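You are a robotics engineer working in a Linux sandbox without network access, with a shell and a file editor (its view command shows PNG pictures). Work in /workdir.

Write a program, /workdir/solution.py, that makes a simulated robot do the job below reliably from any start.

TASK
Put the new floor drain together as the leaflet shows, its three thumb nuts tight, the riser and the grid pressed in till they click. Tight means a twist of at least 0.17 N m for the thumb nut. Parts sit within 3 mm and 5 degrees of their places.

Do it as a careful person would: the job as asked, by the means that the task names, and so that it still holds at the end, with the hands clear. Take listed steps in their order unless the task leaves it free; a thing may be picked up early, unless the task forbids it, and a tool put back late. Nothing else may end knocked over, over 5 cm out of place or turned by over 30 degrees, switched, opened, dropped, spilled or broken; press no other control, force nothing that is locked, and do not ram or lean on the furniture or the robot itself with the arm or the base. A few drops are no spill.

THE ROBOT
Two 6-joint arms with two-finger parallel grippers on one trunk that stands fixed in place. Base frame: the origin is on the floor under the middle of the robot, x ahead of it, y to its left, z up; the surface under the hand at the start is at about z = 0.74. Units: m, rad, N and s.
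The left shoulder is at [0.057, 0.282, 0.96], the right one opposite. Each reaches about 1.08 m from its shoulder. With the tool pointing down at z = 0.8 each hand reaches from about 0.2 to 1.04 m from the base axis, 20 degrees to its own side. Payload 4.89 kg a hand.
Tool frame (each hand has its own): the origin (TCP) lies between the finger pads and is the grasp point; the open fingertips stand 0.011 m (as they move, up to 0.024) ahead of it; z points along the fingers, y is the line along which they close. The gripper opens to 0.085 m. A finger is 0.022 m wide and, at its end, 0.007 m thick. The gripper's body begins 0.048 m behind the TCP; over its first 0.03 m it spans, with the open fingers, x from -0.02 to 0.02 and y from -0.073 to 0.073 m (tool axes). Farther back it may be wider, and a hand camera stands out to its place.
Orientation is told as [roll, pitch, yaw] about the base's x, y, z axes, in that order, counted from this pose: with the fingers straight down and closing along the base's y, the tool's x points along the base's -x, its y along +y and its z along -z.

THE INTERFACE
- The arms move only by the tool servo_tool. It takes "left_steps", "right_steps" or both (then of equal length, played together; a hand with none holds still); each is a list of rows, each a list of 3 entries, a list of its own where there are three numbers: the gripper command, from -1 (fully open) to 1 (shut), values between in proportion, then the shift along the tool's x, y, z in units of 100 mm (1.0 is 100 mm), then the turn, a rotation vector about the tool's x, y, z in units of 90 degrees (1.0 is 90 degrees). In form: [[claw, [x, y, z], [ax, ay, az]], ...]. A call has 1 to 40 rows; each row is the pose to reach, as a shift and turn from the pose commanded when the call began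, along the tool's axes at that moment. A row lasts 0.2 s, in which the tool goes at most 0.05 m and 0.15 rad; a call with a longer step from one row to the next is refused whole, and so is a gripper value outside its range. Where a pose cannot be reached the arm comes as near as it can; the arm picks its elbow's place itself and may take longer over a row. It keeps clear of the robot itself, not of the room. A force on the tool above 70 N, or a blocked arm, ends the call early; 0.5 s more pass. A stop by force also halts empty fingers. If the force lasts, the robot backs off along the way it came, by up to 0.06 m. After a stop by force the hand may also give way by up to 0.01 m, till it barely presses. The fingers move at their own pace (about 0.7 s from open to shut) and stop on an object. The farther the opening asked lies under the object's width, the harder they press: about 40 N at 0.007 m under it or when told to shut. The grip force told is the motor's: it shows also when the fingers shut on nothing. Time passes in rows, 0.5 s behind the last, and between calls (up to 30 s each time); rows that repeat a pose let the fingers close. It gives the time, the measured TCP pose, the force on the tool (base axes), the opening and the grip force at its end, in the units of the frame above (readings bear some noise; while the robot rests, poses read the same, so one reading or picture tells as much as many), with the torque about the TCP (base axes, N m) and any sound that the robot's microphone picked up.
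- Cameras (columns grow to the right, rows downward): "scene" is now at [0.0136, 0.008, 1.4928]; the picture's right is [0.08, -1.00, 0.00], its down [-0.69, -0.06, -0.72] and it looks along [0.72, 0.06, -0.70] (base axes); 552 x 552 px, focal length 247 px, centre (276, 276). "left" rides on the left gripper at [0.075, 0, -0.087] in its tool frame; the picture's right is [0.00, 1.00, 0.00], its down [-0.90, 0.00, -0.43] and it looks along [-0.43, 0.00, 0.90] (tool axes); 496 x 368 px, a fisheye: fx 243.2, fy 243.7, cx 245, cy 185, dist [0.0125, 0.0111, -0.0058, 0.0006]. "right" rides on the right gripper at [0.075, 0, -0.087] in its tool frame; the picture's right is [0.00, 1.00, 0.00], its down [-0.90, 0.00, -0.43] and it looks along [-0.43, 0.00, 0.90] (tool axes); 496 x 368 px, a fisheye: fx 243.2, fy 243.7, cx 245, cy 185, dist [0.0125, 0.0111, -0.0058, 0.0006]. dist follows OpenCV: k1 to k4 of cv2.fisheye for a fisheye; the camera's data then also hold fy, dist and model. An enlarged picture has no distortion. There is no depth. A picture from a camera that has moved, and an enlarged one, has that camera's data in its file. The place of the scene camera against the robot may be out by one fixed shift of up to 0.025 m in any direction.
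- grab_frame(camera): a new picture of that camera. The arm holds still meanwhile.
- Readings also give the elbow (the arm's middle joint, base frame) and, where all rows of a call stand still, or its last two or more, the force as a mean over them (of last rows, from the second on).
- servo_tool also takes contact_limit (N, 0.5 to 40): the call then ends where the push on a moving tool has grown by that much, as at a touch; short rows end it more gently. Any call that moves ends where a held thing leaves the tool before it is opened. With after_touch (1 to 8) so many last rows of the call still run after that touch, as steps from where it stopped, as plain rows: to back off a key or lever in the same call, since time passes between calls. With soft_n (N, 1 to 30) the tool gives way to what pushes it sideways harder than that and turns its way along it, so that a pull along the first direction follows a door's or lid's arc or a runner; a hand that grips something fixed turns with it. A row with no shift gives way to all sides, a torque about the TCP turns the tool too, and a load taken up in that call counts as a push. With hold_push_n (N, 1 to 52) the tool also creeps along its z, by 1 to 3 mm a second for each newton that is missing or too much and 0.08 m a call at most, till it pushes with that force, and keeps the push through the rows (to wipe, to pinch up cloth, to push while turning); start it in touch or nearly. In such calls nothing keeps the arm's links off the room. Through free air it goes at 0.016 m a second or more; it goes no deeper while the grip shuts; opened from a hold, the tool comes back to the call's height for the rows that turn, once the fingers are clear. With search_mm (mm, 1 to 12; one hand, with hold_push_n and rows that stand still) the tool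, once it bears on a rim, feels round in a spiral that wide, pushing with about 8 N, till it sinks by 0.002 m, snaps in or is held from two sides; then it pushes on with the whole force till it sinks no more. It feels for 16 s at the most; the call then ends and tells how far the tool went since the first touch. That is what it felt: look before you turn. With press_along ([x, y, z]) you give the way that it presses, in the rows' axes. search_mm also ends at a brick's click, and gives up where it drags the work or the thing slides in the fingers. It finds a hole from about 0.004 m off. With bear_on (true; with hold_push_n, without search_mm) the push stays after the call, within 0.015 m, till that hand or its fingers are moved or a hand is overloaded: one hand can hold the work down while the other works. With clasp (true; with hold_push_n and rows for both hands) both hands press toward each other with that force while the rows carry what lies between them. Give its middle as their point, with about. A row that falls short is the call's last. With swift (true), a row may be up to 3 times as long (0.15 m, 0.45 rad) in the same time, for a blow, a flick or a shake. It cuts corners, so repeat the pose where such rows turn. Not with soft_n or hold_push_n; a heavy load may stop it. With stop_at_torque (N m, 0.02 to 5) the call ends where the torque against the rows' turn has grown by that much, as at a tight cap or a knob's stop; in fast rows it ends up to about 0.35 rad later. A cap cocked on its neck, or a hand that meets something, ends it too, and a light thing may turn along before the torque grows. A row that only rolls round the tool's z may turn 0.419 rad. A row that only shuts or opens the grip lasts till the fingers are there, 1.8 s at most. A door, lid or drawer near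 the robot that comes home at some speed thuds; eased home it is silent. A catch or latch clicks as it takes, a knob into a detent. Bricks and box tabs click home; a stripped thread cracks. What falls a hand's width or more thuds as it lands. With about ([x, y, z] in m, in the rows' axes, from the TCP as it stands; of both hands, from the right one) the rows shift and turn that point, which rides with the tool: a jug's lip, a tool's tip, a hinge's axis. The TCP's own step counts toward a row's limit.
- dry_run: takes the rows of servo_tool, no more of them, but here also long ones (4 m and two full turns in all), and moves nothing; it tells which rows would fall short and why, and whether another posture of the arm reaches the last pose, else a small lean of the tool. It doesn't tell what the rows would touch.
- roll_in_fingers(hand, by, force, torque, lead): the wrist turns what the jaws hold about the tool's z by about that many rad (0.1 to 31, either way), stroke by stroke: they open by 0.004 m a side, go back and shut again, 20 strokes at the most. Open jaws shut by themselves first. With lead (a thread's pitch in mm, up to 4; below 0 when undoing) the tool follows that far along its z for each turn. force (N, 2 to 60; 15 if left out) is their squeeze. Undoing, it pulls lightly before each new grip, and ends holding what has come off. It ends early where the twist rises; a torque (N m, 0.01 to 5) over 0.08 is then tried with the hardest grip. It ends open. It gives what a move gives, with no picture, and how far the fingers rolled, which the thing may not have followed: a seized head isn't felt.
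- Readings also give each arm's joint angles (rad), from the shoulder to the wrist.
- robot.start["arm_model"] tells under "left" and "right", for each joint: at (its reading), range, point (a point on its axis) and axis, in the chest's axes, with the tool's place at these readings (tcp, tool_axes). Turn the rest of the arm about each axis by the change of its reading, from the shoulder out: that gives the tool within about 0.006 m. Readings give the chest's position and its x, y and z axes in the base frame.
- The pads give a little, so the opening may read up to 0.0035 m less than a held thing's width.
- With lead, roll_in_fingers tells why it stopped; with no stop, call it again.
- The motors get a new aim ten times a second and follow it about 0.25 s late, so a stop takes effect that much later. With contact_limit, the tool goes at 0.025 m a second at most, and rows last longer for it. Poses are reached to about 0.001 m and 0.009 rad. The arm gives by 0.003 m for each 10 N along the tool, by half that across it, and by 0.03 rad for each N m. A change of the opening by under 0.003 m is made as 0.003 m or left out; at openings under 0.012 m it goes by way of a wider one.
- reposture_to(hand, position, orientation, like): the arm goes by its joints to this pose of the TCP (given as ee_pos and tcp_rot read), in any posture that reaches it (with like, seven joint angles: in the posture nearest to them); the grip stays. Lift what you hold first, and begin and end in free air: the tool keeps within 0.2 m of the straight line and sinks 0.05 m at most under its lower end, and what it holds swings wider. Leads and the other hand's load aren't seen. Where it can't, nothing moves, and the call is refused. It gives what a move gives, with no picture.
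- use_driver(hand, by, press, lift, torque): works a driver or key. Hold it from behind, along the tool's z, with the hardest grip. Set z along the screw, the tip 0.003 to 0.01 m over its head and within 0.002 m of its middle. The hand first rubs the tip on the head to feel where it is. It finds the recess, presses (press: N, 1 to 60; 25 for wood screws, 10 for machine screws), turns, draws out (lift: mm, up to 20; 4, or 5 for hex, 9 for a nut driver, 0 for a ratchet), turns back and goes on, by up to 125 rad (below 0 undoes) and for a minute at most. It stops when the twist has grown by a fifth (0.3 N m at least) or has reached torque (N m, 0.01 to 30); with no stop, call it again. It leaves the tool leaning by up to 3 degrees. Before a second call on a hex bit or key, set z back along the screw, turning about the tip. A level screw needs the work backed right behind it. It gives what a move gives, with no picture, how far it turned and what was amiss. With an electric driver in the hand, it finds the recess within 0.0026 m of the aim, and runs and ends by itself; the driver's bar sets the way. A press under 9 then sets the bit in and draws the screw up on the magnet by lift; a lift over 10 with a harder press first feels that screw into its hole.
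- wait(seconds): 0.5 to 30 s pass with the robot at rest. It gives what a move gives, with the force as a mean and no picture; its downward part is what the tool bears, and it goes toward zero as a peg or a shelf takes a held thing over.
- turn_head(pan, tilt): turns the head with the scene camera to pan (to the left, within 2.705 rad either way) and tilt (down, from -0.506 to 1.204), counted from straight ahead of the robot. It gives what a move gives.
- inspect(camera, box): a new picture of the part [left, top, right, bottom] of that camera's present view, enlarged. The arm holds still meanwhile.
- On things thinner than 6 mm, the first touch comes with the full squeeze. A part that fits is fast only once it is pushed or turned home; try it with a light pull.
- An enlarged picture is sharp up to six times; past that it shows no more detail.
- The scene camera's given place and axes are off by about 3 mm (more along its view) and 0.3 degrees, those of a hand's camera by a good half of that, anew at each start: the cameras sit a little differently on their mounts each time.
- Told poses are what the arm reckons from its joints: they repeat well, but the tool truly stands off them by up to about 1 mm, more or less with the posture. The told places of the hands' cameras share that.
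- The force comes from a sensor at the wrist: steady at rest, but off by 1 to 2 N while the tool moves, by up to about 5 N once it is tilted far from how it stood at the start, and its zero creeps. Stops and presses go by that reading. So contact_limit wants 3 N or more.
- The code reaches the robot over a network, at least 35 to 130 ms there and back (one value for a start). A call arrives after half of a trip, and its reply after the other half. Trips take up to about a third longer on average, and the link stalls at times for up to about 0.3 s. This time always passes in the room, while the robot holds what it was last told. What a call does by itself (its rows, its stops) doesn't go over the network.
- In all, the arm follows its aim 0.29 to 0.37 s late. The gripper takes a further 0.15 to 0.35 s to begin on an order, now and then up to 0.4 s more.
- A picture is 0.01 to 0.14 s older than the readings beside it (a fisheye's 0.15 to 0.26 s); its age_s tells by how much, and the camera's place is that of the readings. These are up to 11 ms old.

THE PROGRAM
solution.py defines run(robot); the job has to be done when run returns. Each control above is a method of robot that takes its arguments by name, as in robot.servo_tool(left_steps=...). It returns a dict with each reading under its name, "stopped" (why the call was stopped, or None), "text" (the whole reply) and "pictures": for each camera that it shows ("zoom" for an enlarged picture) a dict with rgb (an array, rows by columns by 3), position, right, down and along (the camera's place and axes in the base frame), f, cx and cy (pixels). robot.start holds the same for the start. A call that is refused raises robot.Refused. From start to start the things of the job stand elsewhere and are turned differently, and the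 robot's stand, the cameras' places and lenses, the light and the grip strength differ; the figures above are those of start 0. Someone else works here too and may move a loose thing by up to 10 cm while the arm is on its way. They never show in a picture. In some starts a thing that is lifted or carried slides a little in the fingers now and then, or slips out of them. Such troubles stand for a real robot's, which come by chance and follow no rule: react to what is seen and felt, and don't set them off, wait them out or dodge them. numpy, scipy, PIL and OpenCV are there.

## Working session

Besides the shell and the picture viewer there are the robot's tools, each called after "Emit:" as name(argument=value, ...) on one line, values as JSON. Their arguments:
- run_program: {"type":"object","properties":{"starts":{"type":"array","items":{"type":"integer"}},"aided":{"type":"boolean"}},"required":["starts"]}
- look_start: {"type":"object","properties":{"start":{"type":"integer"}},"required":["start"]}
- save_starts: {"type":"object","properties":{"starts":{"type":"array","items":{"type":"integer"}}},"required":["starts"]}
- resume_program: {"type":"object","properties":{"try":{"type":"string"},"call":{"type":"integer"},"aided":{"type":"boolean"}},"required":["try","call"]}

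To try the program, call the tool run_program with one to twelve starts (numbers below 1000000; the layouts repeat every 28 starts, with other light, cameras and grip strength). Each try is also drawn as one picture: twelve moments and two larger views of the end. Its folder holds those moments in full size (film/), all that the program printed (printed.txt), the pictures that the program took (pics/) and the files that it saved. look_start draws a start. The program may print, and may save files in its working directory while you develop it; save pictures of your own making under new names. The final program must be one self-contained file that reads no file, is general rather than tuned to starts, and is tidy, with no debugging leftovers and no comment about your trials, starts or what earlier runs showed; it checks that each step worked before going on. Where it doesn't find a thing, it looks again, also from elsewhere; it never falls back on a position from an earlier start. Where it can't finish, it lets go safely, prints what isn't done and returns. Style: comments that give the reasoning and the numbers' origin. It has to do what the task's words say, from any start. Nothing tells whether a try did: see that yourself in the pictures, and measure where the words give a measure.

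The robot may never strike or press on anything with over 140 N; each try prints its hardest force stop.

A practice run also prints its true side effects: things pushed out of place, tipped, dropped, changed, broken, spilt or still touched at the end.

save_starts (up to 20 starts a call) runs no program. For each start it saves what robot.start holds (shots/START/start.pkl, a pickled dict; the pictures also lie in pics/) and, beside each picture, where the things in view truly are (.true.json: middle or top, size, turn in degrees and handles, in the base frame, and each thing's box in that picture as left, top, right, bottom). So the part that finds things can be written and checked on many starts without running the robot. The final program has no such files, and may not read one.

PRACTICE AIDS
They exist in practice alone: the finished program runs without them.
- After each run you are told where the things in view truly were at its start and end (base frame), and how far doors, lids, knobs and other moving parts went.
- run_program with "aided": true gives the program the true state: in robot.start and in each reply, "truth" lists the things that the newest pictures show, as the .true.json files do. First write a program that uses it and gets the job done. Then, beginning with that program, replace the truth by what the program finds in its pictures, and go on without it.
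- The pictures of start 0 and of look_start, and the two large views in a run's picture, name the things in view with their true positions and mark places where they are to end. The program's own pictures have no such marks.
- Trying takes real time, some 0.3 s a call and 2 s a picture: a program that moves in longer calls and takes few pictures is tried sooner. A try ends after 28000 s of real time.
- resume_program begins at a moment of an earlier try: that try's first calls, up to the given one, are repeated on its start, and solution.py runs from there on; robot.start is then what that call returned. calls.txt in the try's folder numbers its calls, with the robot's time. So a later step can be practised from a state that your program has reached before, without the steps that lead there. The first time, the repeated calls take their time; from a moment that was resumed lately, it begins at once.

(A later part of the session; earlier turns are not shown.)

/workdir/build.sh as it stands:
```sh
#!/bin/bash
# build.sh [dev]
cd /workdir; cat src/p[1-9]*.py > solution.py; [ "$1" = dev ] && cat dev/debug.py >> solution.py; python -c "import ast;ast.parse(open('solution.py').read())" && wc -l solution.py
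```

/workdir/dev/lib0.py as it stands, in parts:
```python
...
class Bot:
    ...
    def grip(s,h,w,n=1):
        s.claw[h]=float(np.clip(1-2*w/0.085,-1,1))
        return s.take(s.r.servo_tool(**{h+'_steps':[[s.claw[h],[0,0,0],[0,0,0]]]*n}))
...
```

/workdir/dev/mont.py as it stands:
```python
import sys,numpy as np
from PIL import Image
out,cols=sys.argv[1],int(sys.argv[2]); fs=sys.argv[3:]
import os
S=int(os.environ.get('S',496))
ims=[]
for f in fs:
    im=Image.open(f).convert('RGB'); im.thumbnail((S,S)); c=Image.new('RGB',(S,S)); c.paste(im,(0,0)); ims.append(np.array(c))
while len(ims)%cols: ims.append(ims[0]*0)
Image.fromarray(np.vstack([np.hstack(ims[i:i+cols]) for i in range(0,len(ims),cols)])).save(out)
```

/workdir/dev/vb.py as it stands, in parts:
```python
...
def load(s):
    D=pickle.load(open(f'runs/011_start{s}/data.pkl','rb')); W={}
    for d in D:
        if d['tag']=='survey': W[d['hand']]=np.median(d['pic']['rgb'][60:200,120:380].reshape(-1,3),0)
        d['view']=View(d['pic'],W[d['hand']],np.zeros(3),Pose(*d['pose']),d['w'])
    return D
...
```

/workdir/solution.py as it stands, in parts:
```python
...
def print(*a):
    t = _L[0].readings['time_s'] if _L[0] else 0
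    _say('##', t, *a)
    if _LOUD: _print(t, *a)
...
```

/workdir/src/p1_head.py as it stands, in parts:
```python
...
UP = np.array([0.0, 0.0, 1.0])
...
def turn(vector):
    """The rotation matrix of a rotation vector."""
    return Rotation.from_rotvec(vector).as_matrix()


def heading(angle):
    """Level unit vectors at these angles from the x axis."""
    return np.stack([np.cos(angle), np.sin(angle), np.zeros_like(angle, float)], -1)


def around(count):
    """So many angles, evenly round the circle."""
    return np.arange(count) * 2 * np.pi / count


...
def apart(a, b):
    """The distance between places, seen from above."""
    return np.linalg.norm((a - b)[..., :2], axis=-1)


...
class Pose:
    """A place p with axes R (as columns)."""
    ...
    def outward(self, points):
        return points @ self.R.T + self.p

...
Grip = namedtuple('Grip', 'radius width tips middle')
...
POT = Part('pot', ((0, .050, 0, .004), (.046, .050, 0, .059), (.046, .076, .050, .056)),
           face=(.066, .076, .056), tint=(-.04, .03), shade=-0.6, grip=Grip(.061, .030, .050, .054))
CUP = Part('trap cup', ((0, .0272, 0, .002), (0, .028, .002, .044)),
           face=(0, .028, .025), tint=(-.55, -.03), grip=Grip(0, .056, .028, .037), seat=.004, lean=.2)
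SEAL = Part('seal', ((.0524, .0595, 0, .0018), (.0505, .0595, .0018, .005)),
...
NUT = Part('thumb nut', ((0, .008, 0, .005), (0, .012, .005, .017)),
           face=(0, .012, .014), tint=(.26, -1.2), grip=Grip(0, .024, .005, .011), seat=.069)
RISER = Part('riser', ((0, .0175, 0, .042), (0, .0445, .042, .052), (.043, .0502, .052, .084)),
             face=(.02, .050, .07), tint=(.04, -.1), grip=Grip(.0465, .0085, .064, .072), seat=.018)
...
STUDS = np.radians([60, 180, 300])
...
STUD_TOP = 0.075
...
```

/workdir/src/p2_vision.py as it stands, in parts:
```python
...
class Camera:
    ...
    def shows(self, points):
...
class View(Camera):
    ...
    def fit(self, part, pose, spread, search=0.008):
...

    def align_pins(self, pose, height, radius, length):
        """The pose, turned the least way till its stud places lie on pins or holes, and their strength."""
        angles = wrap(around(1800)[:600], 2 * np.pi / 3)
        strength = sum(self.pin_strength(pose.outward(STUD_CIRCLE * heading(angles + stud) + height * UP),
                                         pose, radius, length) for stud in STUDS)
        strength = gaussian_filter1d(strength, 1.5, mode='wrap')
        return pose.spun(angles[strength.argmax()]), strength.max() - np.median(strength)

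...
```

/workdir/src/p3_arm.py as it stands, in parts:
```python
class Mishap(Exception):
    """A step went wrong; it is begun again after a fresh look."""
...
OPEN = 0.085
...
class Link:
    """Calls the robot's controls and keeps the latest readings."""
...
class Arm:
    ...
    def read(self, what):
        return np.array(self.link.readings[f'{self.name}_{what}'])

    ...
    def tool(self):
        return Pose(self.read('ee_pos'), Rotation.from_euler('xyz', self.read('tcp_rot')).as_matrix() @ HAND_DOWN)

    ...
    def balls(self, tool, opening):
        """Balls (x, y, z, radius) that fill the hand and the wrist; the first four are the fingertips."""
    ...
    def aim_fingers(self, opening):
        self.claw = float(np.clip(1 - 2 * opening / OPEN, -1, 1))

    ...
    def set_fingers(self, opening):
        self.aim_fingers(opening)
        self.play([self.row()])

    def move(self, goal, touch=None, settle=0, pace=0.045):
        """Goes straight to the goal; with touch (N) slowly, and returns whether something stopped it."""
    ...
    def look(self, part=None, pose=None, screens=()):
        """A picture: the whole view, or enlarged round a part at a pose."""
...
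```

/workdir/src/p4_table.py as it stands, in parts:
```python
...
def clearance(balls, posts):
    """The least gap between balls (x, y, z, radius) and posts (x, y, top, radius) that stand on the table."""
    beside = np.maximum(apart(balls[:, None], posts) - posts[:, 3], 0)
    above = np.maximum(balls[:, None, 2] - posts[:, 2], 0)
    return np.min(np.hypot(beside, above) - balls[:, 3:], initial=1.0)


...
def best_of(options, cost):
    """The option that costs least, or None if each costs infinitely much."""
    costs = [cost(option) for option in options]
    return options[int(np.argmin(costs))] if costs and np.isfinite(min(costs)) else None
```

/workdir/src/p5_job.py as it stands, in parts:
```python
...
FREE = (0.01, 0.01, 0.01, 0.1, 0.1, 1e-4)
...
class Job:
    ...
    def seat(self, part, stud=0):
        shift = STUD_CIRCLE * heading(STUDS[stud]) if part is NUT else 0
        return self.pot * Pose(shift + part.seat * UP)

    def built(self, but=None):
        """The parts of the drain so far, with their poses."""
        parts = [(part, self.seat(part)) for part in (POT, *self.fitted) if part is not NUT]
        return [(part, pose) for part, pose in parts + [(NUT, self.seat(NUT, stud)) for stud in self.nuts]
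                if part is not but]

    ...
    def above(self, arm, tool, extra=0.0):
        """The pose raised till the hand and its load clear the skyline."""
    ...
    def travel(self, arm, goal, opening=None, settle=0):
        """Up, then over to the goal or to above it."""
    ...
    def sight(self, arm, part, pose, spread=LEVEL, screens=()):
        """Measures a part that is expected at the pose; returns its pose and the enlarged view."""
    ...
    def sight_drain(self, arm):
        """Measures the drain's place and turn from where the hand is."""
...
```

```bash
cd /workdir; head -c 29000 src/p5_job.py
```

```text
LEVEL = (0.01, 0.01, 0.002, 1e-4, 1e-4, 1e-4)
ON_TABLE = (0.01, 0.01, 1e-4, 1e-4, 1e-4, 1e-4)
FREE = (0.01, 0.01, 0.01, 0.1, 0.1, 1e-4)
ORDER = (CUP, SEAL, RING, NUT, NUT, NUT, RISER, SIEVE, GRID)
REST = 0.012


class Job:
    def __init__(self, robot):
        self.link = Link(robot)
        self.arms = [Arm(self.link, 'left', 1), Arm(self.link, 'right', -1)]
        self.pot = None
        self.leaflet = None
        self.loose = []
        self.rests = []
        self.room = None
        self.fitted = []
        self.nuts = []
        self.tight = []

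    # ---- What stands where

    def seat(self, part, stud=0):
        shift = STUD_CIRCLE * heading(STUDS[stud]) if part is NUT else 0
        return self.pot * Pose(shift + part.seat * UP)

    def built(self, but=None):
        """The parts of the drain so far, with their poses."""
        parts = [(part, self.seat(part)) for part in (POT, *self.fitted) if part is not NUT]
        return [(part, pose) for part, pose in parts + [(NUT, self.seat(NUT, stud)) for stud in self.nuts]
                if part is not but]

    def posts(self, drain=True, but=None):
        """Everything on the table as upright cylinders: x, y, top, radius."""
        posts = [(*thing.pose.p[:2], thing.pose.p[2] + thing.part.height, thing.part.radius)
                 for thing in self.loose if thing is not but]
        posts += [(*place[:2], TABLE + REST, 0.085) for place in self.rests
                  if but is None or apart(place, but.pose.p) > 0.085]
        if self.leaflet:
            face = self.leaflet.outward(leaflet_face(np.linspace(-0.2, 0.2, 17), np.linspace(0.04, 0.29, 6)[:, None]))
            posts += [(*point, 0.025) for point in face + 0.01 * self.leaflet.x]
        if drain:
            posts += [(*pose.p[:2], pose.p[2] + part.height, part.radius) for part, pose in self.built()]
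            posts += [(*self.pot.outward(0.078 * heading(0.0))[:2], TABLE + 0.048, 0.025), *self.studs()]
        return np.reshape(posts, (-1, 4))

    def studs(self):
        return np.array([(*self.seat(NUT, stud).p[:2], *((TABLE + 0.092, 0.012) if stud in self.nuts
                                                         else (TABLE + STUD_TOP, 0.003))) for stud in range(3)])

    def skyline(self):
        """A height that clears all that stands on the table, the leaflet aside."""
        return TABLE + (0.115 if RISER in self.fitted else 0.095)

    @property
    def landmark(self):
        """The part that shows best where the drain stands."""
        return RING if RING in self.fitted else POT

    # ---- Moving about

    def other(self, arm):
        return self.arms[arm is self.arms[0]]

    def above(self, arm, tool, extra=0.0):
        """The pose raised till the hand and its load clear the skyline."""
        balls = arm.balls(tool, 0.0)
        lowest = np.min(balls[:, 2] - balls[:, 3])
        if arm.load:
            held = tool * arm.hold
            lowest = min(lowest, held.p[2] - arm.load.radius * np.sin(held.tilt))
        return arm.within_reach(tool + max(self.skyline() + 0.01 + extra - lowest, 0) * UP)

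    def travel(self, arm, goal, opening=None, settle=0):
        """Up, then over to the goal or to above it."""
        raised = self.above(arm, arm.tool)
        if raised.p[2] > arm.tool.p[2] + 0.004:
            arm.move(raised)
        if opening is not None:
            arm.aim_fingers(opening)
        goal = self.above(arm, goal)
        arm.move(goal, settle=settle)
        if np.linalg.norm(arm.tool.p - goal.p) > 0.01:
            raise Mishap(f'the {arm.name} hand fell short of its goal')

    def park(self, arm):
        place = Pose([0.55, 0.42 * arm.side, 1.0], hand_axes(0))
        if np.linalg.norm(arm.tool.p - place.p) > 0.02:
            self.travel(arm, place, OPEN)

    def engage(self, arm):
        """Gives this arm the table."""
        self.park(self.other(arm))
        return arm

    def nearest_arm(self, place):
        return min(self.arms, key=lambda arm: apart(arm.base, place))

    # ---- Looking

    def spot(self, views, part, middle, reach, count=1):
        """The best fits of the part in whole views."""
        model = NUT_TOP if part is NUT else part
        fits = [view.fit(model, place, ON_TABLE, 0.01) for view in views for place in view.find(part, middle, reach)]
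        found = []
        for pose, quality in sorted(fits, key=lambda fit: -fit[1]):
            on_leaflet = self.leaflet and (lambda x, y, z: x > 0 and abs(y) < 0.3)(*self.leaflet.inward(pose.p))
            if quality > 0.5 and not on_leaflet and all(apart(pose.p, other.p) > 0.02 for other in found):
                found.append(pose)
        return found[:count]

    def survey(self):
        """Finds the drain and all loose parts from high above."""
        missing = [part for part in ORDER]
        for part in self.fitted:
            missing.remove(part)
        views = []
        for arm in self.arms:
            self.travel(arm, Pose([0.76, 0.2 * arm.side, 1.18], hand_axes(0)), OPEN, settle=1)
        for arm in self.arms:
            views.append(arm.look())
            arm.move(Pose([0.78, 0.2 * arm.side, 1.18], hand_axes(0, np.array([0, -0.22, 0]))), settle=1)
            views.append(arm.look())
        self.leaflet = find_leaflet(views)
        middle = np.array([0.8, 0, TABLE])
        for pose in self.spot(views, self.landmark, middle + self.landmark.seat * UP, 0.6):
            self.pot = Pose([*pose.p[:2], TABLE], self.pot.R if self.pot else np.eye(3))
        if self.pot is None:
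            raise Mishap('the pot is not to be seen')
        for view in views:
            view.screens.append((Part('drain', ((0, 0.078, 0.05, 0.06), (0, 0.05, 0, 0.06))), self.pot))
        self.loose = []
        for part in dict.fromkeys(missing):
            rise = REST if part in (SEAL, RING) else 0
            self.loose += [Thing(part, pose) for pose in self.spot(views, part, middle + rise * UP, 0.6, missing.count(part))]
        if self.room is None:
            self.rests = [thing.pose.p for thing in self.loose if thing.part in (SEAL, RING)]
            self.room = cv2.convexHull(np.float32([thing.pose.p[:2] for thing in self.loose] + [self.pot.p[:2]]))

    def sight(self, arm, part, pose, spread=LEVEL, screens=()):
        """Measures a part that is expected at the pose; returns its pose and the enlarged view."""
        model = NUT_TOP if part is NUT else part
        for _ in range(2):
            view = arm.look(part, pose, screens)
            found, quality = view.fit(model, pose, spread, 0.006)
            if quality > 0.5 and apart(found.p, pose.p) < 0.014:
                return found, view
            places = self.spot([arm.look(screens=screens)], part, pose.p, 0.14, 3 if part is NUT else 1)
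            if not places:
                break
            pose = Pose(min(places, key=lambda place: apart(place.p, pose.p)).p, pose.R)
        raise Mishap(f'the {part.name} is not where it was')

    def sight_drain(self, arm):
        """Measures the drain's place and turn from where the hand is."""
        mark = self.landmark
        screens = [(part, pose) for part, pose in self.built() if part in (NUT, RISER)]
        pose, view = self.sight(arm, mark, self.seat(mark), screens=screens)
        pot = pose + -mark.seat * UP
        if len(self.nuts) < 3:
            pot, strength = view.align_pins(pot, STUD_TOP - 0.001, 0.003, 0.016 if mark is POT else 0.005)
        else:
            view.screens = [screen for screen in view.screens if screen[0] is not NUT]
            pot, strength = view.align_pins(pot, 0.0862, 0.012, 0)
        self.pot = Pose(pot.p, turn(pot.yaw * UP))
        return view

    def vantage(self, arm, tool, part, pose, opening=None):
        """A pose of the hand near the given one from which the part's outline is best seen."""
        def cost(option):
            camera = arm.camera(option, opening)
            points = pose.outward((part.radius + 0.006) * heading(around(36)) + part.face[2] * UP)
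            gap = clearance(arm.balls(option, OPEN), self.posts())
            return (np.linalg.norm(option.p - tool.p) - 0.6 * min(camera.shows(points).mean(), 0.9)
                    + (np.inf if gap < 0.005 else 0))

        shifts = np.arange(-0.12, 0.13, 0.03)
        return best_of([self.above(arm, tool + [x, y, 0], rise) for x in shifts for y in shifts
                        for rise in (0, 0.04)], cost) or self.above(arm, tool)

    def over_drain(self, arm, yaw=0.0):
        """Takes the empty hand over the drain and measures it."""
        tool = Pose(self.pot.p + 0.17 * UP, hand_axes(0))
        tool = Pose(tool.p, hand_axes(arm.wrist(tool)[0] + yaw))
        self.travel(arm, self.above(arm, tool + 0.02 * tool.x, 0.04), OPEN, settle=1)
        return self.sight_drain(arm)

    def calibrate(self):
        """Finds how far each camera sits off its told place, and which way the outlet points."""
        views = []
        for arm in self.arms:
            self.engage(arm)
            turns, places = [], []
            for yaw in (1.8, 0, -1.8):
                views.append(self.over_drain(arm, yaw * arm.side))
                turns.append(arm.tool.R)
                places.append(views[-1].fit(POT, self.pot, FREE[:3] + LEVEL[3:], 0.002)[0].p - TABLE * UP)
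            system = np.vstack([np.hstack([-R, np.eye(3)[:, :2]]) for R in turns])
            solution = np.linalg.lstsq(system, np.concatenate(places), rcond=None)[0]
            if np.abs(system @ solution - np.concatenate(places)).max() > 0.0015:
                raise Mishap('the pot moved while it was measured')
            arm.offset = arm.offset + solution[:3]
            self.pot = Pose([*solution[3:], TABLE], self.pot.R)
        self.pot = max((self.pot.spun(angle) for angle in around(3)),
                       key=lambda pot: sum(view.outlet_strength(pot) for view in views))

    # ---- Picking up and putting down

    def plan_grip(self, thing, arms, posts):
        """The arm and the tool's pose for taking the thing, as upright as the reach allows."""
        part = thing.part
        for leans in ((0,), (0.12, -0.12, 0.2, -0.2), (0.27, -0.27, 0.4, -0.4, 0.5, -0.5, 0.6, -0.6, 0.7, -0.7)):
            options = [(arm, tool) for tool in grips(part, thing.pose, leans) for arm in arms]
            best = best_of(options, lambda option: burden(*option, part.grip.width + 0.016, posts)
                           + 2 * apart(option[0].base, option[1].p))
            if best:
                return best
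        raise Mishap(f'there is no way to take hold of the {part.name}')

    def pick(self, thing, arms):
        """Takes the thing and returns the arm that holds it."""
        part = thing.part
        arm, tool = self.plan_grip(thing, arms, self.posts(but=thing))
        for _ in range(4):
            self.travel(self.engage(arm), tool, OPEN, settle=1)
            expected = thing.pose
            thing.pose, view = self.sight(arm, part, expected, FREE[:3] + LEVEL[3:] if part in (SEAL, RING) else LEVEL)
            if part is RING:
                thing.pose = view.align_pins(thing.pose, 0.008, 0.0035, 0)[0]
            if part is GRID:
                thing.pose = view.align_bars(thing.pose)
            if apart(expected.p, thing.pose.p) < 0.012:
                self.grasp(arm, part, thing.pose, tool + (thing.pose.p - expected.p))
                self.loose.remove(thing)
                return arm
            arm, tool = self.plan_grip(thing, arms, self.posts(but=thing))
        raise Mishap(f'the {part.name} does not stay put')

    def grasp(self, arm, part, pose, tool):
        arm.aim_fingers(part.grip.width + 0.016)
        arm.move(arm.within_reach(tool + max(min(0.035, arm.tool.p[2] - tool.p[2]), 0.02) * UP))
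        arm.move(tool, touch=5)
        if np.linalg.norm(arm.tool.p - tool.p) > 0.002:
            raise Mishap(f'the fingers met something on their way to the {part.name}')
        arm.set_fingers(0)
        if not -0.004 < arm.opening - part.grip.width < 0.003:
            raise Mishap(f'the fingers missed the {part.name}')
        arm.load, arm.hold = part, tool.inverse() * pose + (arm.tool.inward(tool.p) * [1, 0, 1])

    def release(self, arm):
        part, arm.load = arm.load, None
        arm.set_fingers(part.grip.width + 0.009)

    def check_hold(self, arm):
        """Measures how the load sits in the fingers; returns how far it was from where it was thought."""
        part, expected = arm.load, arm.tool * arm.hold
        view = arm.look(part, expected)
        spread = (0.003, 0.003, 0.003, 1e-4, 1e-4, 1e-4) if part is NUT else (0.005, 0.005, 0.005, 0.05, 0.05, 1e-4)
        pose, quality = view.fit(NUT_TOP if part is NUT else part, expected, spread, 0.005)
        if quality < 0.4:
            raise Mishap(f'the {part.name} sits askew in the fingers')
        if part is RING:
            pose = view.align_pins(pose, 0.008, 0.0035, 0)[0]
        arm.hold = arm.tool.inverse() * pose
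        return np.linalg.norm(pose.p - expected.p)

    def placings(self, arm, target, turns):
        """Poses of the tool that bring its load to the target, turned in any of so many ways."""
        return [target.spun(angle) * arm.hold.inverse() for angle in around(turns)]

    def set_down(self, arm, takers):
        """Puts the load on a free spot of the table that one of the takers reaches with the hand upright."""
        part, posts, start = arm.load, self.posts(), (arm.tool * arm.hold).p
        spots = []
        for x in np.arange(0.5, 1.0, 0.02):
            for y in np.arange(-0.5, 0.5, 0.02):
                place = np.array([x, y, TABLE])
                gap = np.min(apart(posts, place) - posts[:, 3]) - part.radius
                if (gap > 0.015 and cv2.pointPolygonTest(self.room, (x, y), False) > 0
                        and min(apart(taker.base, place) for taker in takers) < 0.87):
                    spots.append((apart(place, start) - 6 * min(gap, 0.06), place))
        for _, place in sorted(spots, key=lambda spot: spot[0])[:60]:
            tool = best_of(self.placings(arm, Pose(place), 24), lambda tool: burden(arm, tool, part.grip.width + 0.01, posts))
            if tool:
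                self.travel(arm, tool)
                arm.move(tool + 0.02 * UP)
                arm.move(tool + -0.004 * UP, touch=4)
                self.loose.append(Thing(part, Pose(place)))
                self.release(arm)
                return self.loose[-1]
        raise GiveUp(f'there is no free spot for the {part.name}')

    def draw_drain_near(self):
        """Slides the drain, no farther than needed, to where both hands reach it."""
        def shortfall(place):
            studs = self.studs()[:, :3] + place - self.pot.p
            return (sum(max(apart(arm.base, place) - 0.895, 0) for arm in self.arms)
                    + sum(max(min(apart(arm.base, stud) for arm in self.arms) - 0.895, 0) for stud in studs))

        def cost(shift):
            path = self.pot.p + np.linspace(0.1, 1, 10)[:, None] * shift
            bodies = np.vstack([np.hstack([path + way, np.full((10, 1), radius)])
                                for way, radius in ((0, 0.076), (0.078 * self.pot.x, 0.025))])
            gap = clearance(bodies, posts)
            return (np.linalg.norm(shift) + 8 * shortfall(self.pot.p + shift) + 2 * max(0.025 - gap, 0)
                    + (np.inf if gap < 0.006 else 0))

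        if shortfall(self.pot.p) < 0.008:
            return
        posts, span = self.posts(drain=False), np.arange(-0.15, 0.151, 0.005)
        shift = best_of([np.array([x, y, 0]) for x in span for y in span], cost)
        if shift is None or shortfall(self.pot.p + shift) > shortfall(self.pot.p) - 0.005:
            return
        arm = self.engage(self.nearest_arm(self.pot.p))
        self.over_drain(arm)
        part = RISER if RISER in self.fitted else POT
        handle = Thing(part, self.seat(part))
        _, tool = self.plan_grip(handle, [arm], np.vstack([posts, posts - [*shift, 0], self.studs()]))
        self.travel(arm, tool)
        self.grasp(arm, part, handle.pose, tool)
        arm.move(tool + shift + 0.001 * UP, pace=0.008)
        self.pot += shift
        self.release(arm)
        self.over_drain(arm)

    # ---- Fitting the parts

    def can_fit(self, arm, part, stud=0):
        """Whether the hand, upright, reaches the part's seat."""
        return any(arm.stretch(tool + 0.03 * UP) < arm.STRETCH for tool in grips(part, self.seat(part, stud), (0,)))

    def plan_fit(self, arm, stud=0):
        """The load's turn on its seat that suits the hand best; None if it can't be fitted as it is held."""
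        part, seat = arm.load, self.seat(arm.load, stud)
        posts = self.posts(drain=False) if part is NUT else np.vstack([self.posts(drain=False), self.studs()])
        if Pose(arm.hold.p, arm.hold.R).tilt > part.lean + 0.06:
            return None
        return best_of(list(around(part.turns)), lambda angle: burden(
            arm, seat.spun(angle) * arm.hold.inverse(), part.grip.width + 0.009, posts))

    def bring(self, thing, stud=0):
        """Gets the thing just above its seat, truly aligned; returns the arm and the tool's pose at the seat."""
        part = thing.part
        for _ in range(4):
            takers = [arm for arm in self.arms if self.can_fit(arm, part, stud)]
            if not takers:
                raise GiveUp(f'the seat of the {part.name} is out of reach')
            near = [arm for arm in takers if apart(arm.base, thing.pose.p) < 0.9 + part.grip.radius + 0.3 * part.lean]
            arm = self.pick(thing, near or self.arms)
            angle = self.plan_fit(arm, stud) if arm in takers else None
            if angle is not None:
                tool = self.seat(part, stud).spun(angle) * arm.hold.inverse()
                mark = self.landmark
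                self.travel(arm, self.vantage(arm, self.above(arm, tool), mark, self.seat(mark)), settle=1)
                self.check_hold(arm)
                self.sight_drain(arm)
                angle = self.plan_fit(arm, stud)
            if angle is not None:
                return arm, self.seat(part, stud).spun(angle) * arm.hold.inverse()
            thing = self.set_down(arm, takers)
        raise Mishap(f'the {part.name} could not be brought to its seat')

    def lower(self, arm, tool, entry, push=4):
        """Lowers the load onto its seat; returns how far above it the load came to a stop."""
        self.travel(arm, tool)
        arm.move(tool + (entry + 0.006) * UP)
        arm.move(tool + -0.004 * UP, touch=push)
        return arm.tool.p[2] - tool.p[2]

    def fit_part(self, part):
        arm, tool = self.bring(self.find_loose(part))
        entry = {CUP: 0.055, SEAL: 0.019, RING: 0.014, RISER: 0.055, SIEVE: 0.036, GRID: 0.006}[part]
        gap = self.lower(arm, tool, entry)
        if part is GRID:
            self.press(arm)
        self.release(arm)
        self.fitted.append(part)
        if part is RISER:
            self.over_drain(arm)
            tool = Pose(self.seat(RISER).p + (RISER.height - fingertip(OPEN)) * UP, arm.tool.R)
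            arm.move(tool + 0.01 * UP)
            arm.move(tool + -0.002 * UP, touch=5)
            self.press(arm)
        self.over_drain(arm)
        screens = [screen for screen in self.built(but=part) if screen[0] in (POT, RISER, RING)]
        pose, quality = arm.look(part, self.seat(part), screens).fit(part, self.seat(part), FREE, 0.004)
        print('seated', part.name, (pose.p - self.seat(part).p) * 1e3, np.degrees(pose.tilt), quality)

    def press(self, arm):
        for force in (22, 32, 42):
            reply = arm.play([arm.row()] * 5, hold_push_n=force, press_along=(-UP @ arm.tool.R).tolist())
            if reply.get('heard'):
                return True
        return False

    def find_loose(self, part):
        things = [thing for thing in self.loose if thing.part is part]
        if not things:
            raise Mishap(f'no loose {part.name} is to be seen')
        return things[0]

    # ---- The thumb nuts

    def start_nut(self):
        """Sets a nut on a free stud and runs it most of the way down."""
        self.find_loose(NUT)
        pairs = [(thing, stud) for thing in self.loose if thing.part is NUT for stud in range(3) if stud not in self.nuts]
        thing, stud = min(pairs, key=lambda pair: -pair[0].pose.p[1] * 0 + min(
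            max(apart(arm.base, pair[0].pose.p), 0.89) + max(apart(arm.base, self.seat(NUT, pair[1]).p), 0.89)
            for arm in self.arms) * 10 + apart(pair[0].pose.p, self.seat(NUT, pair[1]).p))
        arm, tool = self.bring(thing, stud)
        gap = self.lower(arm, tool, 0.006, 3)
        arm.roll(arm.twist(arm.tool) - 2.75, 0.018)
        arm.roll(5.5, 0.018, stop_at_torque=0.06)
        level = arm.tool
        arm.move(level + 0.003 * UP, settle=3)
        arm.move(level)
        arm.load = None
        for _ in range(3):
            arm.roll(arm.twist(arm.tool) - 2.75, 0.034)
            if arm.roll(5.5, 0.019, stop_at_torque=0.06)['stopped']:
                break
        arm.set_fingers(0.034)
        self.fitted.append(NUT)
        self.nuts.append(stud)

    def plan_steady(self, helper, worker, tool):
        """A pose in which the helper's fingertips bear on the ring, clear of the worker's turning hand."""
        swept = np.vstack([worker.balls(Pose(tool.p, hand_axes(yaw)), 0.034) for yaw in around(16)])
        posts = np.vstack([self.posts(drain=False), self.studs()])

        def cost(option):
            balls = helper.balls(option, 0.02)
            gap = np.min(np.linalg.norm(balls[:, None, :3] - swept[:, :3], axis=2) - balls[:, 3:] - swept[:, 3])
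            return burden(helper, option, 0.02, posts) + (0.05 / min(gap, 0.05) if gap > 0.008 else np.inf)

        options = []
        for angle in around(24):
            contact = self.pot.outward(0.056 * heading(angle) + 0.069 * UP)
            for swing in (-0.9, -0.6, -0.3, 0, 0.3, 0.6, 0.9):
                for lean in (0.6, 0.75):
                    outward = self.pot.yaw + angle + swing
                    axes = hand_axes(outward + np.pi, lean * heading(outward + np.pi / 2))
                    options.append(Pose(contact - axes @ [0.011, 0, 0.024], axes))
        return best_of(options, cost)

    def tighten(self, stud):
        def nut_grip(arm, pose):
            tool = Pose(pose.p + (NUT.grip.tips + 0.001 + fingertip(NUT.grip.width)) * UP, hand_axes(0))
            return Pose(tool.p, hand_axes(arm.wrist(tool)[0]))

        seat = self.seat(NUT, stud)
        for worker in sorted(self.arms, key=lambda arm: apart(arm.base, seat.p)):
            helper = self.other(worker)
            steady = self.can_fit(worker, NUT, stud) and self.plan_steady(helper, worker, nut_grip(worker, seat))
            if steady:
                break
        else:
            raise GiveUp('the pot cannot be steadied')
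        before = self.pot
        self.over_drain(self.engage(helper))
        steady = self.pot * before.inverse() * steady
        self.travel(helper, steady, 0.02)
        helper.move(steady + 0.008 * UP)
        helper.move(steady + -0.004 * UP, touch=4)
        helper.play([helper.row()] * 3, hold_push_n=12, bear_on=True, press_along=(-UP @ helper.tool.R).tolist())
        self.travel(worker, nut_grip(worker, self.seat(NUT, stud)) + 0.04 * UP, 0.05, settle=1)
        pose, _ = self.sight(worker, NUT, self.seat(NUT, stud) + 0.002 * UP, FREE[:3] + LEVEL[3:])
        print('nut at', (pose.p - self.seat(NUT, stud).p) * 1e3)
        worker.aim_fingers(0.036)
        worker.move(nut_grip(worker, pose), touch=5)
        for _ in range(5):
            worker.roll(worker.twist(worker.tool) - 2.75, 0.034)
            zero = worker.read('wrist_torque')[2]
            if worker.roll(5.5, 0, stop_at_torque=0.13)['stopped']:
                break
        if worker.twist(worker.tool) < -0.5:
            worker.roll(-3, 0.034)
        angle = 0.4
        for _ in range(8):
            worker.roll(angle, 0)
            torque = worker.read('wrist_torque')[2] - zero
            if torque > 0.25:
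                break
            angle = np.clip((0.28 - torque) / 0.12, 0.15, 0.6)
        worker.set_fingers(0.036)
        self.tight.append(stud)
        worker.move(self.above(worker, worker.tool))
        helper.move(self.above(helper, helper.tool))
        for arm in (worker, helper):
            self.park(arm)

    def run(self):
        self.survey()
        self.calibrate()
        self.draw_drain_near()
        for part in (CUP, SEAL, RING):
            self.fit_part(part)
        for _ in range(3):
            self.start_nut()
        for stud in range(3):
            self.tighten(stud)
        for part in (RISER, SIEVE, GRID):
            self.fit_part(part)
        for arm in self.arms:
            self.park(arm)


def run(robot):
    Job(robot).run()
```

```bash
cd /workdir; tail -c +29001 src/p5_job.py; cat dev/debug.py
```

```text
# ---------------- development only ----------------
import pickle as _pk, sys as _sys, traceback as _tb
np.set_printoptions(precision=1, suppress=True, linewidth=220)
_log = open('log.txt', 'w'); _L = [None]; _n = [0]
_print = print
def _say(*a):
    _print(*a, file=_log, flush=True)
def print(*a):
    t = _L[0].readings['time_s'] if _L[0] else 0
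    _say('##', t, *a)
    if _LOUD: _print(t, *a)
_LOUD = False
_call = Link.__call__
def _logged(self, control, **kw):
    _L[0] = self; _n[0] += 1
    r = _call(self, control, **kw)
    who = _sys._getframe(1); names = []
    while who and len(names) < 4:
        if who.f_code.co_name not in ('play', 'run', '_w', '<lambda>', '<module>'): names.append(who.f_code.co_name)
        who = who.f_back
    if control == 'servo_tool':
        h = 'left' if 'left_steps' in kw else 'right'
        o = {k: v for k, v in kw.items() if 'steps' not in k and k != 'press_along'}
        _say(f"{_n[0]} t={r['time_s']} {h[0]} {'<'.join(names[:3])} p={r[h+'_ee_pos']} r={np.round(r[h+'_tcp_rot'],2).tolist()} F={r[h+'_wrist_force']} Mz={r[h+'_wrist_torque'][2]} w={r[h+'_width']} g={r[h+'_finger_force']}", o or '', 'STOP ' + r['stopped'][:150] if r['stopped'] else '', 'HEARD ' + str(r['heard']) if r.get('heard') else '')
    else:
        _say(f"{_n[0]} {control} {kw.get('camera')} {'<'.join(names[:3])}")
    return r
Link.__call__ = _logged
_fit = View.fit
def _logfit(self, part, pose, spread, search=0.008):
    out, q = _fit(self, part, pose, spread, search)
    if self.lens.get('model') != 'fisheye':
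        tr = ''
        for t in (_L[0].readings.get('truth') or []):
            if part.name.split()[-1] == t['name'].split()[-1]:
                c = np.array(t['centre'])
                if part.name == 'pot': c = c - 0.011 * heading(np.radians(t['yaw'] + 90))
                e = (out.p + out.z * part.height / 2 - c) * 1e3 + (9 * UP if part.name == 'pot' else 0)
                if np.linalg.norm(e) < 40: tr = f"err {e} tilt {t['tilt']} yaw {t['yaw']}"
        _say(f"   fit {part.name} q={q:.2f} p={np.round(out.p,4).tolist()} moved(tool)={(out.p-pose.p)@self.tool.R*1e3} tilt={np.degrees(out.tilt):.1f} {tr}")
        im = np.clip(255 * (self.lens['rgb'] / 255.) ** 0.7, 0, 255).astype(np.uint8)
        P = outline(part, out, self.eye)[0]; sh = self.shows(P)
        for u, v, s in zip(*self.pixels(P), sh):
            if abs(u) < 2000 and abs(v) < 2000: cv2.circle(im, (int(u), int(v)), 1, (255, 0, 0) if s else (0, 0, 255), -1)
        cv2.putText(im, f"{_n[0]} {part.name} {q:.2f}", (4, 20), 0, 0.7, (255, 255, 0), 2)
        cv2.imwrite(f'fit_{_n[0]:03d}.jpg', im[..., ::-1])
    return out, q
View.fit = _logfit
_pins = View.align_pins
def _logpins(self, pose, *a):
    out, k = _pins(self, pose, *a); _say(f"   pins yaw={np.degrees(out.yaw):.1f} turned={np.degrees(wrap(out.yaw-pose.yaw)):.1f} k={k:.2f}"); return out, k
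View.align_pins = _logpins
def _trace(name):
    f = getattr(Job, name)
    def _w(self, *a, **k):
        print('>>', name, *[getattr(x, 'name', getattr(getattr(x, 'part', None), 'name', x)) for x in a if not isinstance(x, list)])
        r = f(self, *a, **k)
        if name == 'survey': print('pot', self.pot and np.round(self.pot.p, 3).tolist(), [(t.part.name, np.round(t.pose.p, 3).tolist()) for t in self.loose], self.leaflet and np.round(self.leaflet.p, 2).tolist())
        if name == 'calibrate': print('offsets', [a.offset * 1e3 for a in self.arms], np.degrees(self.pot.yaw))
        if name == 'lower': print('gap', round(r * 1e3, 1))
        return r
    setattr(Job, name, _w)
for _name in 'survey calibrate draw_drain_near fit_part start_nut tighten set_down pick lower'.split(): _trace(_name)
_run = run
def run(robot):
    try: _run(robot)
    except Exception:
        _say(_tb.format_exc()); _print(_tb.format_exc()[-200:])
```

```bash
cd /workdir; ls runs | tail -3; ls runs/015_start0; grep -n ">> fit_part" runs/015_start0/log.txt; sed -n '/>> fit_part trap/,/>> fit_part seal/p' runs/015_start0/log.txt | grep -v "inspect\|File \|~~~\|grab_fr" | cut -c1-230
```

```text
013_start0
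014_start0
015_start0
calls.txt
film
film.png
fit_011.jpg
fit_013.jpg
fit_015.jpg
fit_018.jpg
fit_020.jpg
fit_022.jpg
fit_025.jpg
fit_031.jpg
fit_032.jpg
fit_039.jpg
fit_040.jpg
fit_043.jpg
fit_049.jpg
fit_050.jpg
fit_057.jpg
fit_058.jpg
fit_061.jpg
fit_067.jpg
fit_068.jpg
fit_075.jpg
log.txt
pics
printed.txt
solution.py
46:## 50.7 >> fit_part trap cup
76:## 77.4 >> fit_part seal
106:## 102.0 >> fit_part clamp ring
## 50.7 >> fit_part trap cup
## 50.7 >> pick trap cup
23 t=55.1 r move<travel<park p=[0.5497, -0.4196, 1.0014] r=[-0.0, 0.0, 0.0] F=[0.2, -0.4, -0.5] Mz=-0.01 w=0.0853 g=0.1   
24 t=57.7 l move<travel<pick p=[0.8257, 0.2494, 0.8692] r=[0.0, -0.0, 0.0] F=[0.0, 0.1, -0.3] Mz=0.02 w=0.0853 g=0.1   
   fit trap cup q=0.93 p=[0.8276, 0.2471, 0.7401] moved(tool)=[-2.1 -0.9 -0.1] tilt=0.0 err [-0.4 -0.9  0.1] tilt 0 yaw 159.0
26 t=59.7 l move<grasp<pick p=[0.828, 0.2476, 0.824] r=[0.0, 0.0, 0.0] F=[-0.1, -0.4, 0.0] Mz=0.02 w=0.0725 g=0.0   
27 t=61.9 l move<grasp<pick p=[0.8279, 0.2466, 0.7885] r=[0.0, 0.0, -0.0] F=[-0.5, -0.7, 0.3] Mz=-0.01 w=0.0725 g=0.0 {'contact_limit': 5}  
28 t=64.1 l set_fingers<grasp<pick p=[0.8279, 0.2467, 0.7887] r=[0.0, 0.0, -0.0] F=[-0.3, -0.5, 0.0] Mz=0.0 w=0.0553 g=40.2   
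29 t=65.9 l move<travel<bring p=[0.8273, 0.2468, 0.8937] r=[0.0, 0.0, -0.0] F=[0.0, -0.4, -1.0] Mz=-0.04 w=0.0553 g=38.9   
30 t=67.6 l move<travel<bring p=[0.8302, 0.1155, 0.9332] r=[0.0, -0.0, -0.31] F=[-0.1, -0.1, -0.4] Mz=0.0 w=0.0553 g=39.5   
   fit trap cup q=0.76 p=[0.8309, 0.1149, 0.883] moved(tool)=[-0.9 -0.6  1.6] tilt=0.4 err [-0.2 -1.3 -1. ] tilt 1 yaw 141.0
   fit pot q=0.76 p=[0.769, 0.0855, 0.7402] moved(tool)=[ 1.  -0.6 -0.2] tilt=0.0 err [-0.7 -0.3  1.7] tilt 0 yaw -168.0
   pins yaw=-77.8 turned=0.2 k=1.83
## 67.6 >> lower left <<run_path>.Pose object at 0x7fea89cd6cf0> 0.055
33 t=69.2 l move<travel<lower p=[0.7683, 0.0867, 0.8961] r=[-0.01, -0.01, -0.31] F=[0.3, -0.7, -0.6] Mz=0.0 w=0.0553 g=39.5   
34 t=70.1 l move<lower<fit_part p=[0.7683, 0.0864, 0.8547] r=[-0.0, -0.0, -0.31] F=[-0.4, -0.7, -0.2] Mz=0.01 w=0.0553 g=39.5   
35 t=73.7 l move<lower<fit_part p=[0.7692, 0.0862, 0.7927] r=[-0.0, -0.0, -0.31] F=[0.1, -0.3, 1.0] Mz=0.01 w=0.0553 g=39.9 {'contact_limit': 4} STOP stopped in row 2 (left hand): the force on the tool changed by as much as was as
## 73.7 gap -1.7
36 t=75.0 l set_fingers<release<fit_part p=[0.7692, 0.0862, 0.7927] r=[-0.0, -0.0, -0.31] F=[-0.3, -0.8, 0.5] Mz=0.02 w=0.0645 g=0.0   
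37 t=76.2 l move<travel<over_drain p=[0.7679, 0.0865, 0.8699] r=[-0.0, -0.0, -0.31] F=[-0.8, -0.2, -0.4] Mz=0.0 w=0.0653 g=0.0   
38 t=77.4 l move<travel<over_drain p=[0.7502, 0.0905, 0.9101] r=[0.0, -0.0, -0.27] F=[0.6, -0.4, -0.9] Mz=-0.01 w=0.0853 g=0.1   
   fit pot q=0.91 p=[0.7582, 0.0923, 0.7393] moved(tool)=[12.3  3.7  0.9] tilt=0.0 err [-0.9 -0.5  0.8] tilt 0 yaw -170.0
   pins yaw=-80.4 turned=-2.6 k=1.98
   fit trap cup q=0.72 p=[0.7561, 0.0908, 0.7466] moved(tool)=[ 1.6 -2.  -3.3] tilt=3.1 err [-2.9 -0.7  2.6] tilt 0 yaw 139.0
## 77.4 seated trap cup [-2.1 -1.5  3.3] 3.131440616383837 0.7216145527859529
## 77.4 >> fit_part seal
```

```bash
cd /workdir; sed -n 30,42p runs/015_start0/calls.txt | cut -c1-150
cat > /tmp/exp.py <<'EOF'

def run(robot):
    link = Link(robot)
    def tr(tag):
        r = link('grab_frame', camera='left')
        print(tag, link.readings['left_ee_pos'], link.readings['left_wrist_force'], link.readings['left_width'], [(t['name'], t['centre'], t['yaw'], t['tilt']) for t in r['truth'] if 'pot' in t['name'] or 'cup' in t['name']])
    tr('start')
    arm = Arm(link, 'left', 1)
    arm.set_fingers(0.065); tr('released')
    for k in range(4):
        arm.move(arm.tool + 0.02 * UP); tr('up')
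    arm.aim_fingers(OPEN); arm.move(arm.tool + [-0.018, 0.004, 0.04]); tr('aside')
EOF
cat src/p1_head.py src/p2_vision.py src/p3_arm.py /tmp/exp.py > solution.py
```

```text
30 67.6 s servo_tool
31 67.7 s inspect
32 67.8 s inspect
33 69.2 s servo_tool
34 70.1 s servo_tool
35 73.7 s servo_tool
36 75.0 s servo_tool
37 76.2 s servo_tool
38 77.4 s servo_tool
39 77.5 s inspect
40 77.7 s inspect
41 80.5 s servo_tool
42 83.3 s servo_tool
```

Emit:
resume_program(try="runs/015_start0", call=35, aided=true)

```text
start 0: the program ran to its end; ended at 81 s after 13 calls; force stops 0; side effects: none; picture: runs/016_start0/film.png
truly, at the start (base frame, m): drain pot middle [0.772, 0.075, 0.777], turned -168.0 degrees; trap cup middle [0.828, 0.248, 0.762], turned 159.0 degrees; flange seal middle [0.84, -0.139, 0.754], turned -82.0 degrees; clamp ring middle [0.698, 0.415, 0.756], turned -105.0 degrees; hair sieve middle [0.935, 0.151, 0.754], turned 8.0 degrees; thumb nut middle [0.957, 0.347, 0.748], turned 156.0 degrees; thumb nut middle [0.742, 0.253, 0.748], turned 103.0 degrees; thumb nut middle [0.603, 0.079, 0.748], turned 147.0 degrees; drain riser middle [0.684, -0.116, 0.782], turned 87.0 degrees; drain grid middle [0.696, -0.251, 0.748], turned 94.0 degrees; seal rest middle [0.84, -0.139, 0.746], turned -82.0 degrees; ring rest middle [0.698, 0.415, 0.746], turned -105.0 degrees
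truly, at the end (base frame, m): drain pot middle [0.764, 0.079, 0.777], turned -170.0 degrees; trap cup middle [0.762, 0.091, 0.766], turned 140.0 degrees; flange seal middle [0.84, -0.139, 0.754], turned -82.0 degrees; clamp ring middle [0.698, 0.415, 0.756], turned -105.0 degrees; hair sieve middle [0.935, 0.151, 0.754], turned 8.0 degrees; thumb nut middle [0.957, 0.347, 0.748], turned 156.0 degrees; thumb nut middle [0.742, 0.253, 0.748], turned 103.0 degrees; thumb nut middle [0.603, 0.079, 0.748], turned 147.0 degrees; drain riser middle [0.684, -0.116, 0.782], turned 87.0 degrees; drain grid middle [0.696, -0.251, 0.748], turned 94.0 degrees; seal rest middle [0.84, -0.139, 0.746], turned -82.0 degrees; ring rest middle [0.698, 0.415, 0.746], turned -105.0 degrees; drain leaflet middle [1.137, 0.115, 0.873], turned -83.0 degrees
start [0.7691, 0.0863, 0.7927] [0.1, -0.3, 1.0] 0.0553 [('drain pot', [0.772, 0.075, 0.777], -168.0, 0), ('trap cup', [0.77, 0.086, 0.766], 141.0, 0)]
released [0.769, 0.0863, 0.7927] [-0.1, -0.9, 0.5] 0.0645 [('drain pot', [0.773, 0.075, 0.777], -168.0, 0), ('trap cup', [0.77, 0.087, 0.766], 141.0, 0)]
up [0.7686, 0.0865, 0.8127] [-0.5, -0.9, -0.7] 0.0653 [('drain pot', [0.764, 0.079, 0.777], -170.0, 0), ('trap cup', [0.762, 0.091, 0.766], 140.0, 0)]
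up [0.7685, 0.0866, 0.8329] [-0.8, -0.4, -1.0] 0.0653 [('drain pot', [0.764, 0.079, 0.777], -170.0, 0), ('trap cup', [0.762, 0.091, 0.766], 140.0, 0)]
up [0.768, 0.0866, 0.8523] [-0.5, -0.4, -0.4] 0.0653 [('drain pot', [0.764, 0.079, 0.777], -170.0, 0), ('trap cup', [0.762, 0.091, 0.766], 140.0, 0)]
up [0.7684, 0.0866, 0.8727] [-0.1, -0.5, -0.6] 0.0653 [('drain pot', [0.764, 0.079, 0.777], -170.0, 0), ('trap cup', [0.762, 0.091, 0.766], 140.0, 0)]
aside [0.7502, 0.0906, 0.9128] [-0.3, -0.5, -0.7] 0.0853 [('drain pot', [0.764, 0.079, 0.777], -170.0, 0), ('trap cup', [0.762, 0.091, 0.766], 140.0, 0)]
```

```bash
cd /workdir; S=480 python dev/mont.py /tmp/m.jpg 3 runs/015_start0/fit_013.jpg runs/015_start0/fit_040.jpg runs/015_start0/fit_068.jpg
```

```text
(no output)
```

View /tmp/m.jpg

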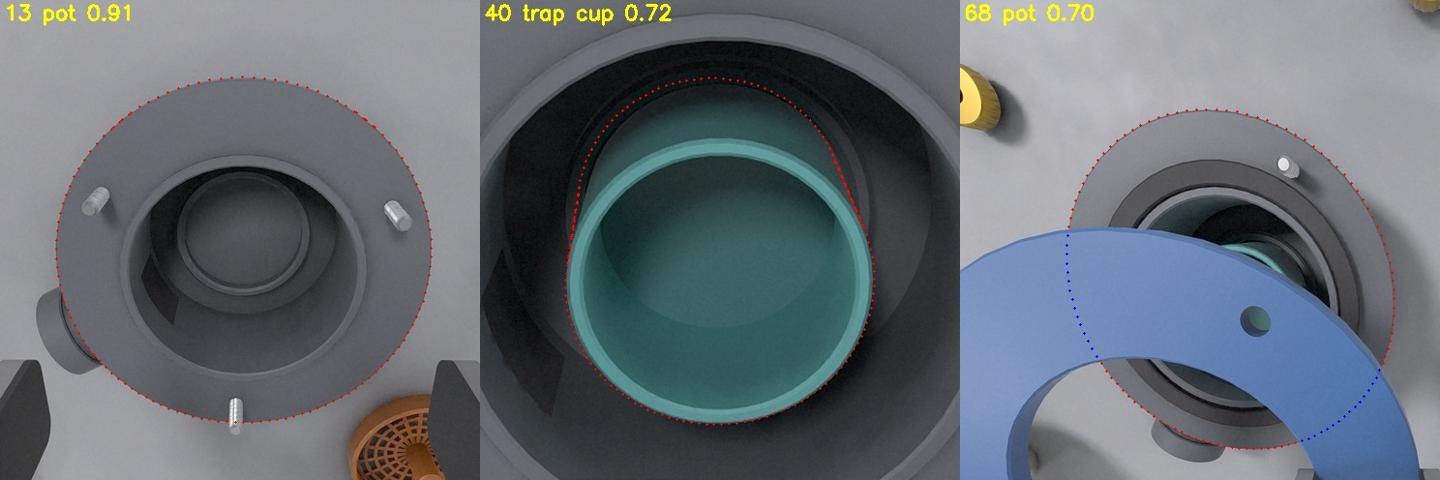

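```bash
cd /workdir; python - <<'EOF'
import re
def sub(f, a, b, n=1):
    s = open(f).read(); assert s.count(a) >= 1, (f, a); open(f, 'w').write(s.replace(a, b) if n == 0 else s.replace(a, b, n))
sub('src/p1_head.py', "grip=Grip(0, .056, .028, .037)", "grip=Grip(0, .056, .033, .040)")
sub('src/p1_head.py', "STUDS =", "CUP_RIM = replace(CUP, tubes=((.0255, .028, .0439, .044),), shade=0.5)\nSTUDS =")
J = 'src/p5_job.py'
sub(J, "arm.set_fingers(part.grip.width + 0.009)", "arm.set_fingers(part.grip.width + (0.005 if part is CUP else 0.009))")
s = open(J).read()
a = s.index("    def sight_drain"); b = s.index("    def over_drain")
s = s[:a] + '''    def sight_drain(self, arm):
        """Measures the drain's place and turn from where the hand is."""
        mark = self.landmark
        screens = [(part, pose) for part, pose in self.built() if part is RISER or part is NUT]
        pose, view = self.sight(arm, mark, self.seat(mark), screens=screens)
        pot = pose + -mark.seat * UP
        view.screens = [screen for screen in view.screens if screen[0] is not NUT]
        free = [stud for stud in range(3) if stud not in self.nuts]
        if free:
            turned, strength = view.align_pins(pot, STUD_TOP - 0.001, 0.003, 0.016 if mark is POT else 0.005, free)
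        else:
            turned, strength = view.align_pins(pot, 0.0862, 0.012, 0)
        if strength > 0.35 + 0.1 * len(free):
            pot = turned
        elif arm.load and apart(pot.p, self.pot.p) > 0.003:
            self.pot = pot
            raise Mishap('the pot has moved and its studs are hidden')
        self.pot = Pose(pot.p, turn(pot.yaw * UP))
        return view

    def vantage(self, arm, tool):
        """A pose of the hand near the given one from which the drain's rim and studs show past the load."""
        rim = self.pot.outward(0.082 * heading(around(36)) + 0.06 * UP)
        studs = np.vstack([self.studs()[:, :3] + 0.006 * way for way in (*heading(around(4)), -2 * UP)])
        posts, screens = self.posts(), [(part, pose) for part, pose in self.built() if part is RISER]

        def cost(option):
            if clearance(arm.balls(option, OPEN), posts) < 0.005:
                return np.inf
            camera = arm.camera(option, screens=screens)
            return (np.linalg.norm(option.p - tool.p) - 0.5 * min(camera.shows(rim).mean(), 0.9)
                    - 0.3 * camera.shows(studs).mean())

        shifts = np.arange(-0.15, 0.16, 0.03)
        return best_of([self.above(arm, tool + [x, y, 0], rise) for x in shifts for y in shifts
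                        for rise in (0, 0.05)], cost) or tool

''' + s[b:]
s = s.replace('''                mark = self.landmark
                self.travel(arm, self.vantage(arm, self.above(arm, tool), mark, self.seat(mark)), settle=1)
''', '''                self.travel(arm, self.vantage(arm, self.above(arm, tool)), settle=1)
''')
s = s.replace("pose, quality = arm.look(part, self.seat(part), screens).fit(part, self.seat(part), FREE, 0.004)",
 "pose, quality = arm.look(part, self.seat(part), screens).fit(CUP_RIM if part is CUP else part, self.seat(part), FREE, 0.004)")
s = s.replace("-pair[0].pose.p[1] * 0 + min(", "min(")
open(J, 'w').write(s)
V = 'src/p2_vision.py'
sub(V, "def align_pins(self, pose, height, radius, length):", "def align_pins(self, pose, height, radius, length, which=(0, 1, 2)):")
sub(V, "pose, radius, length) for stud in STUDS)", "pose, radius, length) for stud in STUDS[list(which)])")
EOF
./build.sh dev
```

```text
1143 solution.py
```

Emit:
resume_program(try="runs/015_start0", call=1, aided=true)

```text
start 0: the program ran to its end; ended at 2 s after 0 calls; force stops 0; side effects: none; picture: runs/017_start0/film.png
truly, at the start (base frame, m): drain pot middle [0.772, 0.075, 0.777], turned -168.0 degrees; trap cup middle [0.828, 0.248, 0.762], turned 159.0 degrees; flange seal middle [0.84, -0.139, 0.754], turned -82.0 degrees; clamp ring middle [0.698, 0.415, 0.756], turned -105.0 degrees; hair sieve middle [0.935, 0.151, 0.754], turned 8.0 degrees; thumb nut middle [0.957, 0.347, 0.748], turned 156.0 degrees; thumb nut middle [0.742, 0.253, 0.748], turned 103.0 degrees; thumb nut middle [0.603, 0.079, 0.748], turned 147.0 degrees; drain riser middle [0.684, -0.116, 0.782], turned 87.0 degrees; drain grid middle [0.696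, -0.251, 0.748], turned 94.0 degrees; seal rest middle [0.84, -0.139, 0.746], turned -82.0 degrees; ring rest middle [0.698, 0.415, 0.746], turned -105.0 degrees
truly, at the end (base frame, m): drain pot middle [0.772, 0.075, 0.777], turned -168.0 degrees; trap cup middle [0.828, 0.248, 0.762], turned 159.0 degrees; flange seal middle [0.84, -0.139, 0.754], turned -82.0 degrees; clamp ring middle [0.698, 0.415, 0.756], turned -105.0 degrees; hair sieve middle [0.935, 0.151, 0.754], turned 8.0 degrees; thumb nut middle [0.957, 0.347, 0.748], turned 156.0 degrees; thumb nut middle [0.742, 0.253, 0.748], turned 103.0 degrees; thumb nut middle [0.603, 0.079, 0.748], turned 147.0 degrees; drain riser middle [0.684, -0.116, 0.782], turned 87.0 degrees; drain grid middle [0.696, -0.251, 0.748], turned 94.0 degrees; seal rest middle [0.84, -0.139, 0.746], turned -82.0 degrees
                 ~~~^^^^^^^^^^^^^^^^^^^^^^
  File "solution.py", line 392, in __init__
    self.lens = link.readings['pictures'][name]
                ~~~~~~~~~~~~~~~~~~~~~~~~~^^^^^^
KeyError: 'left'
```

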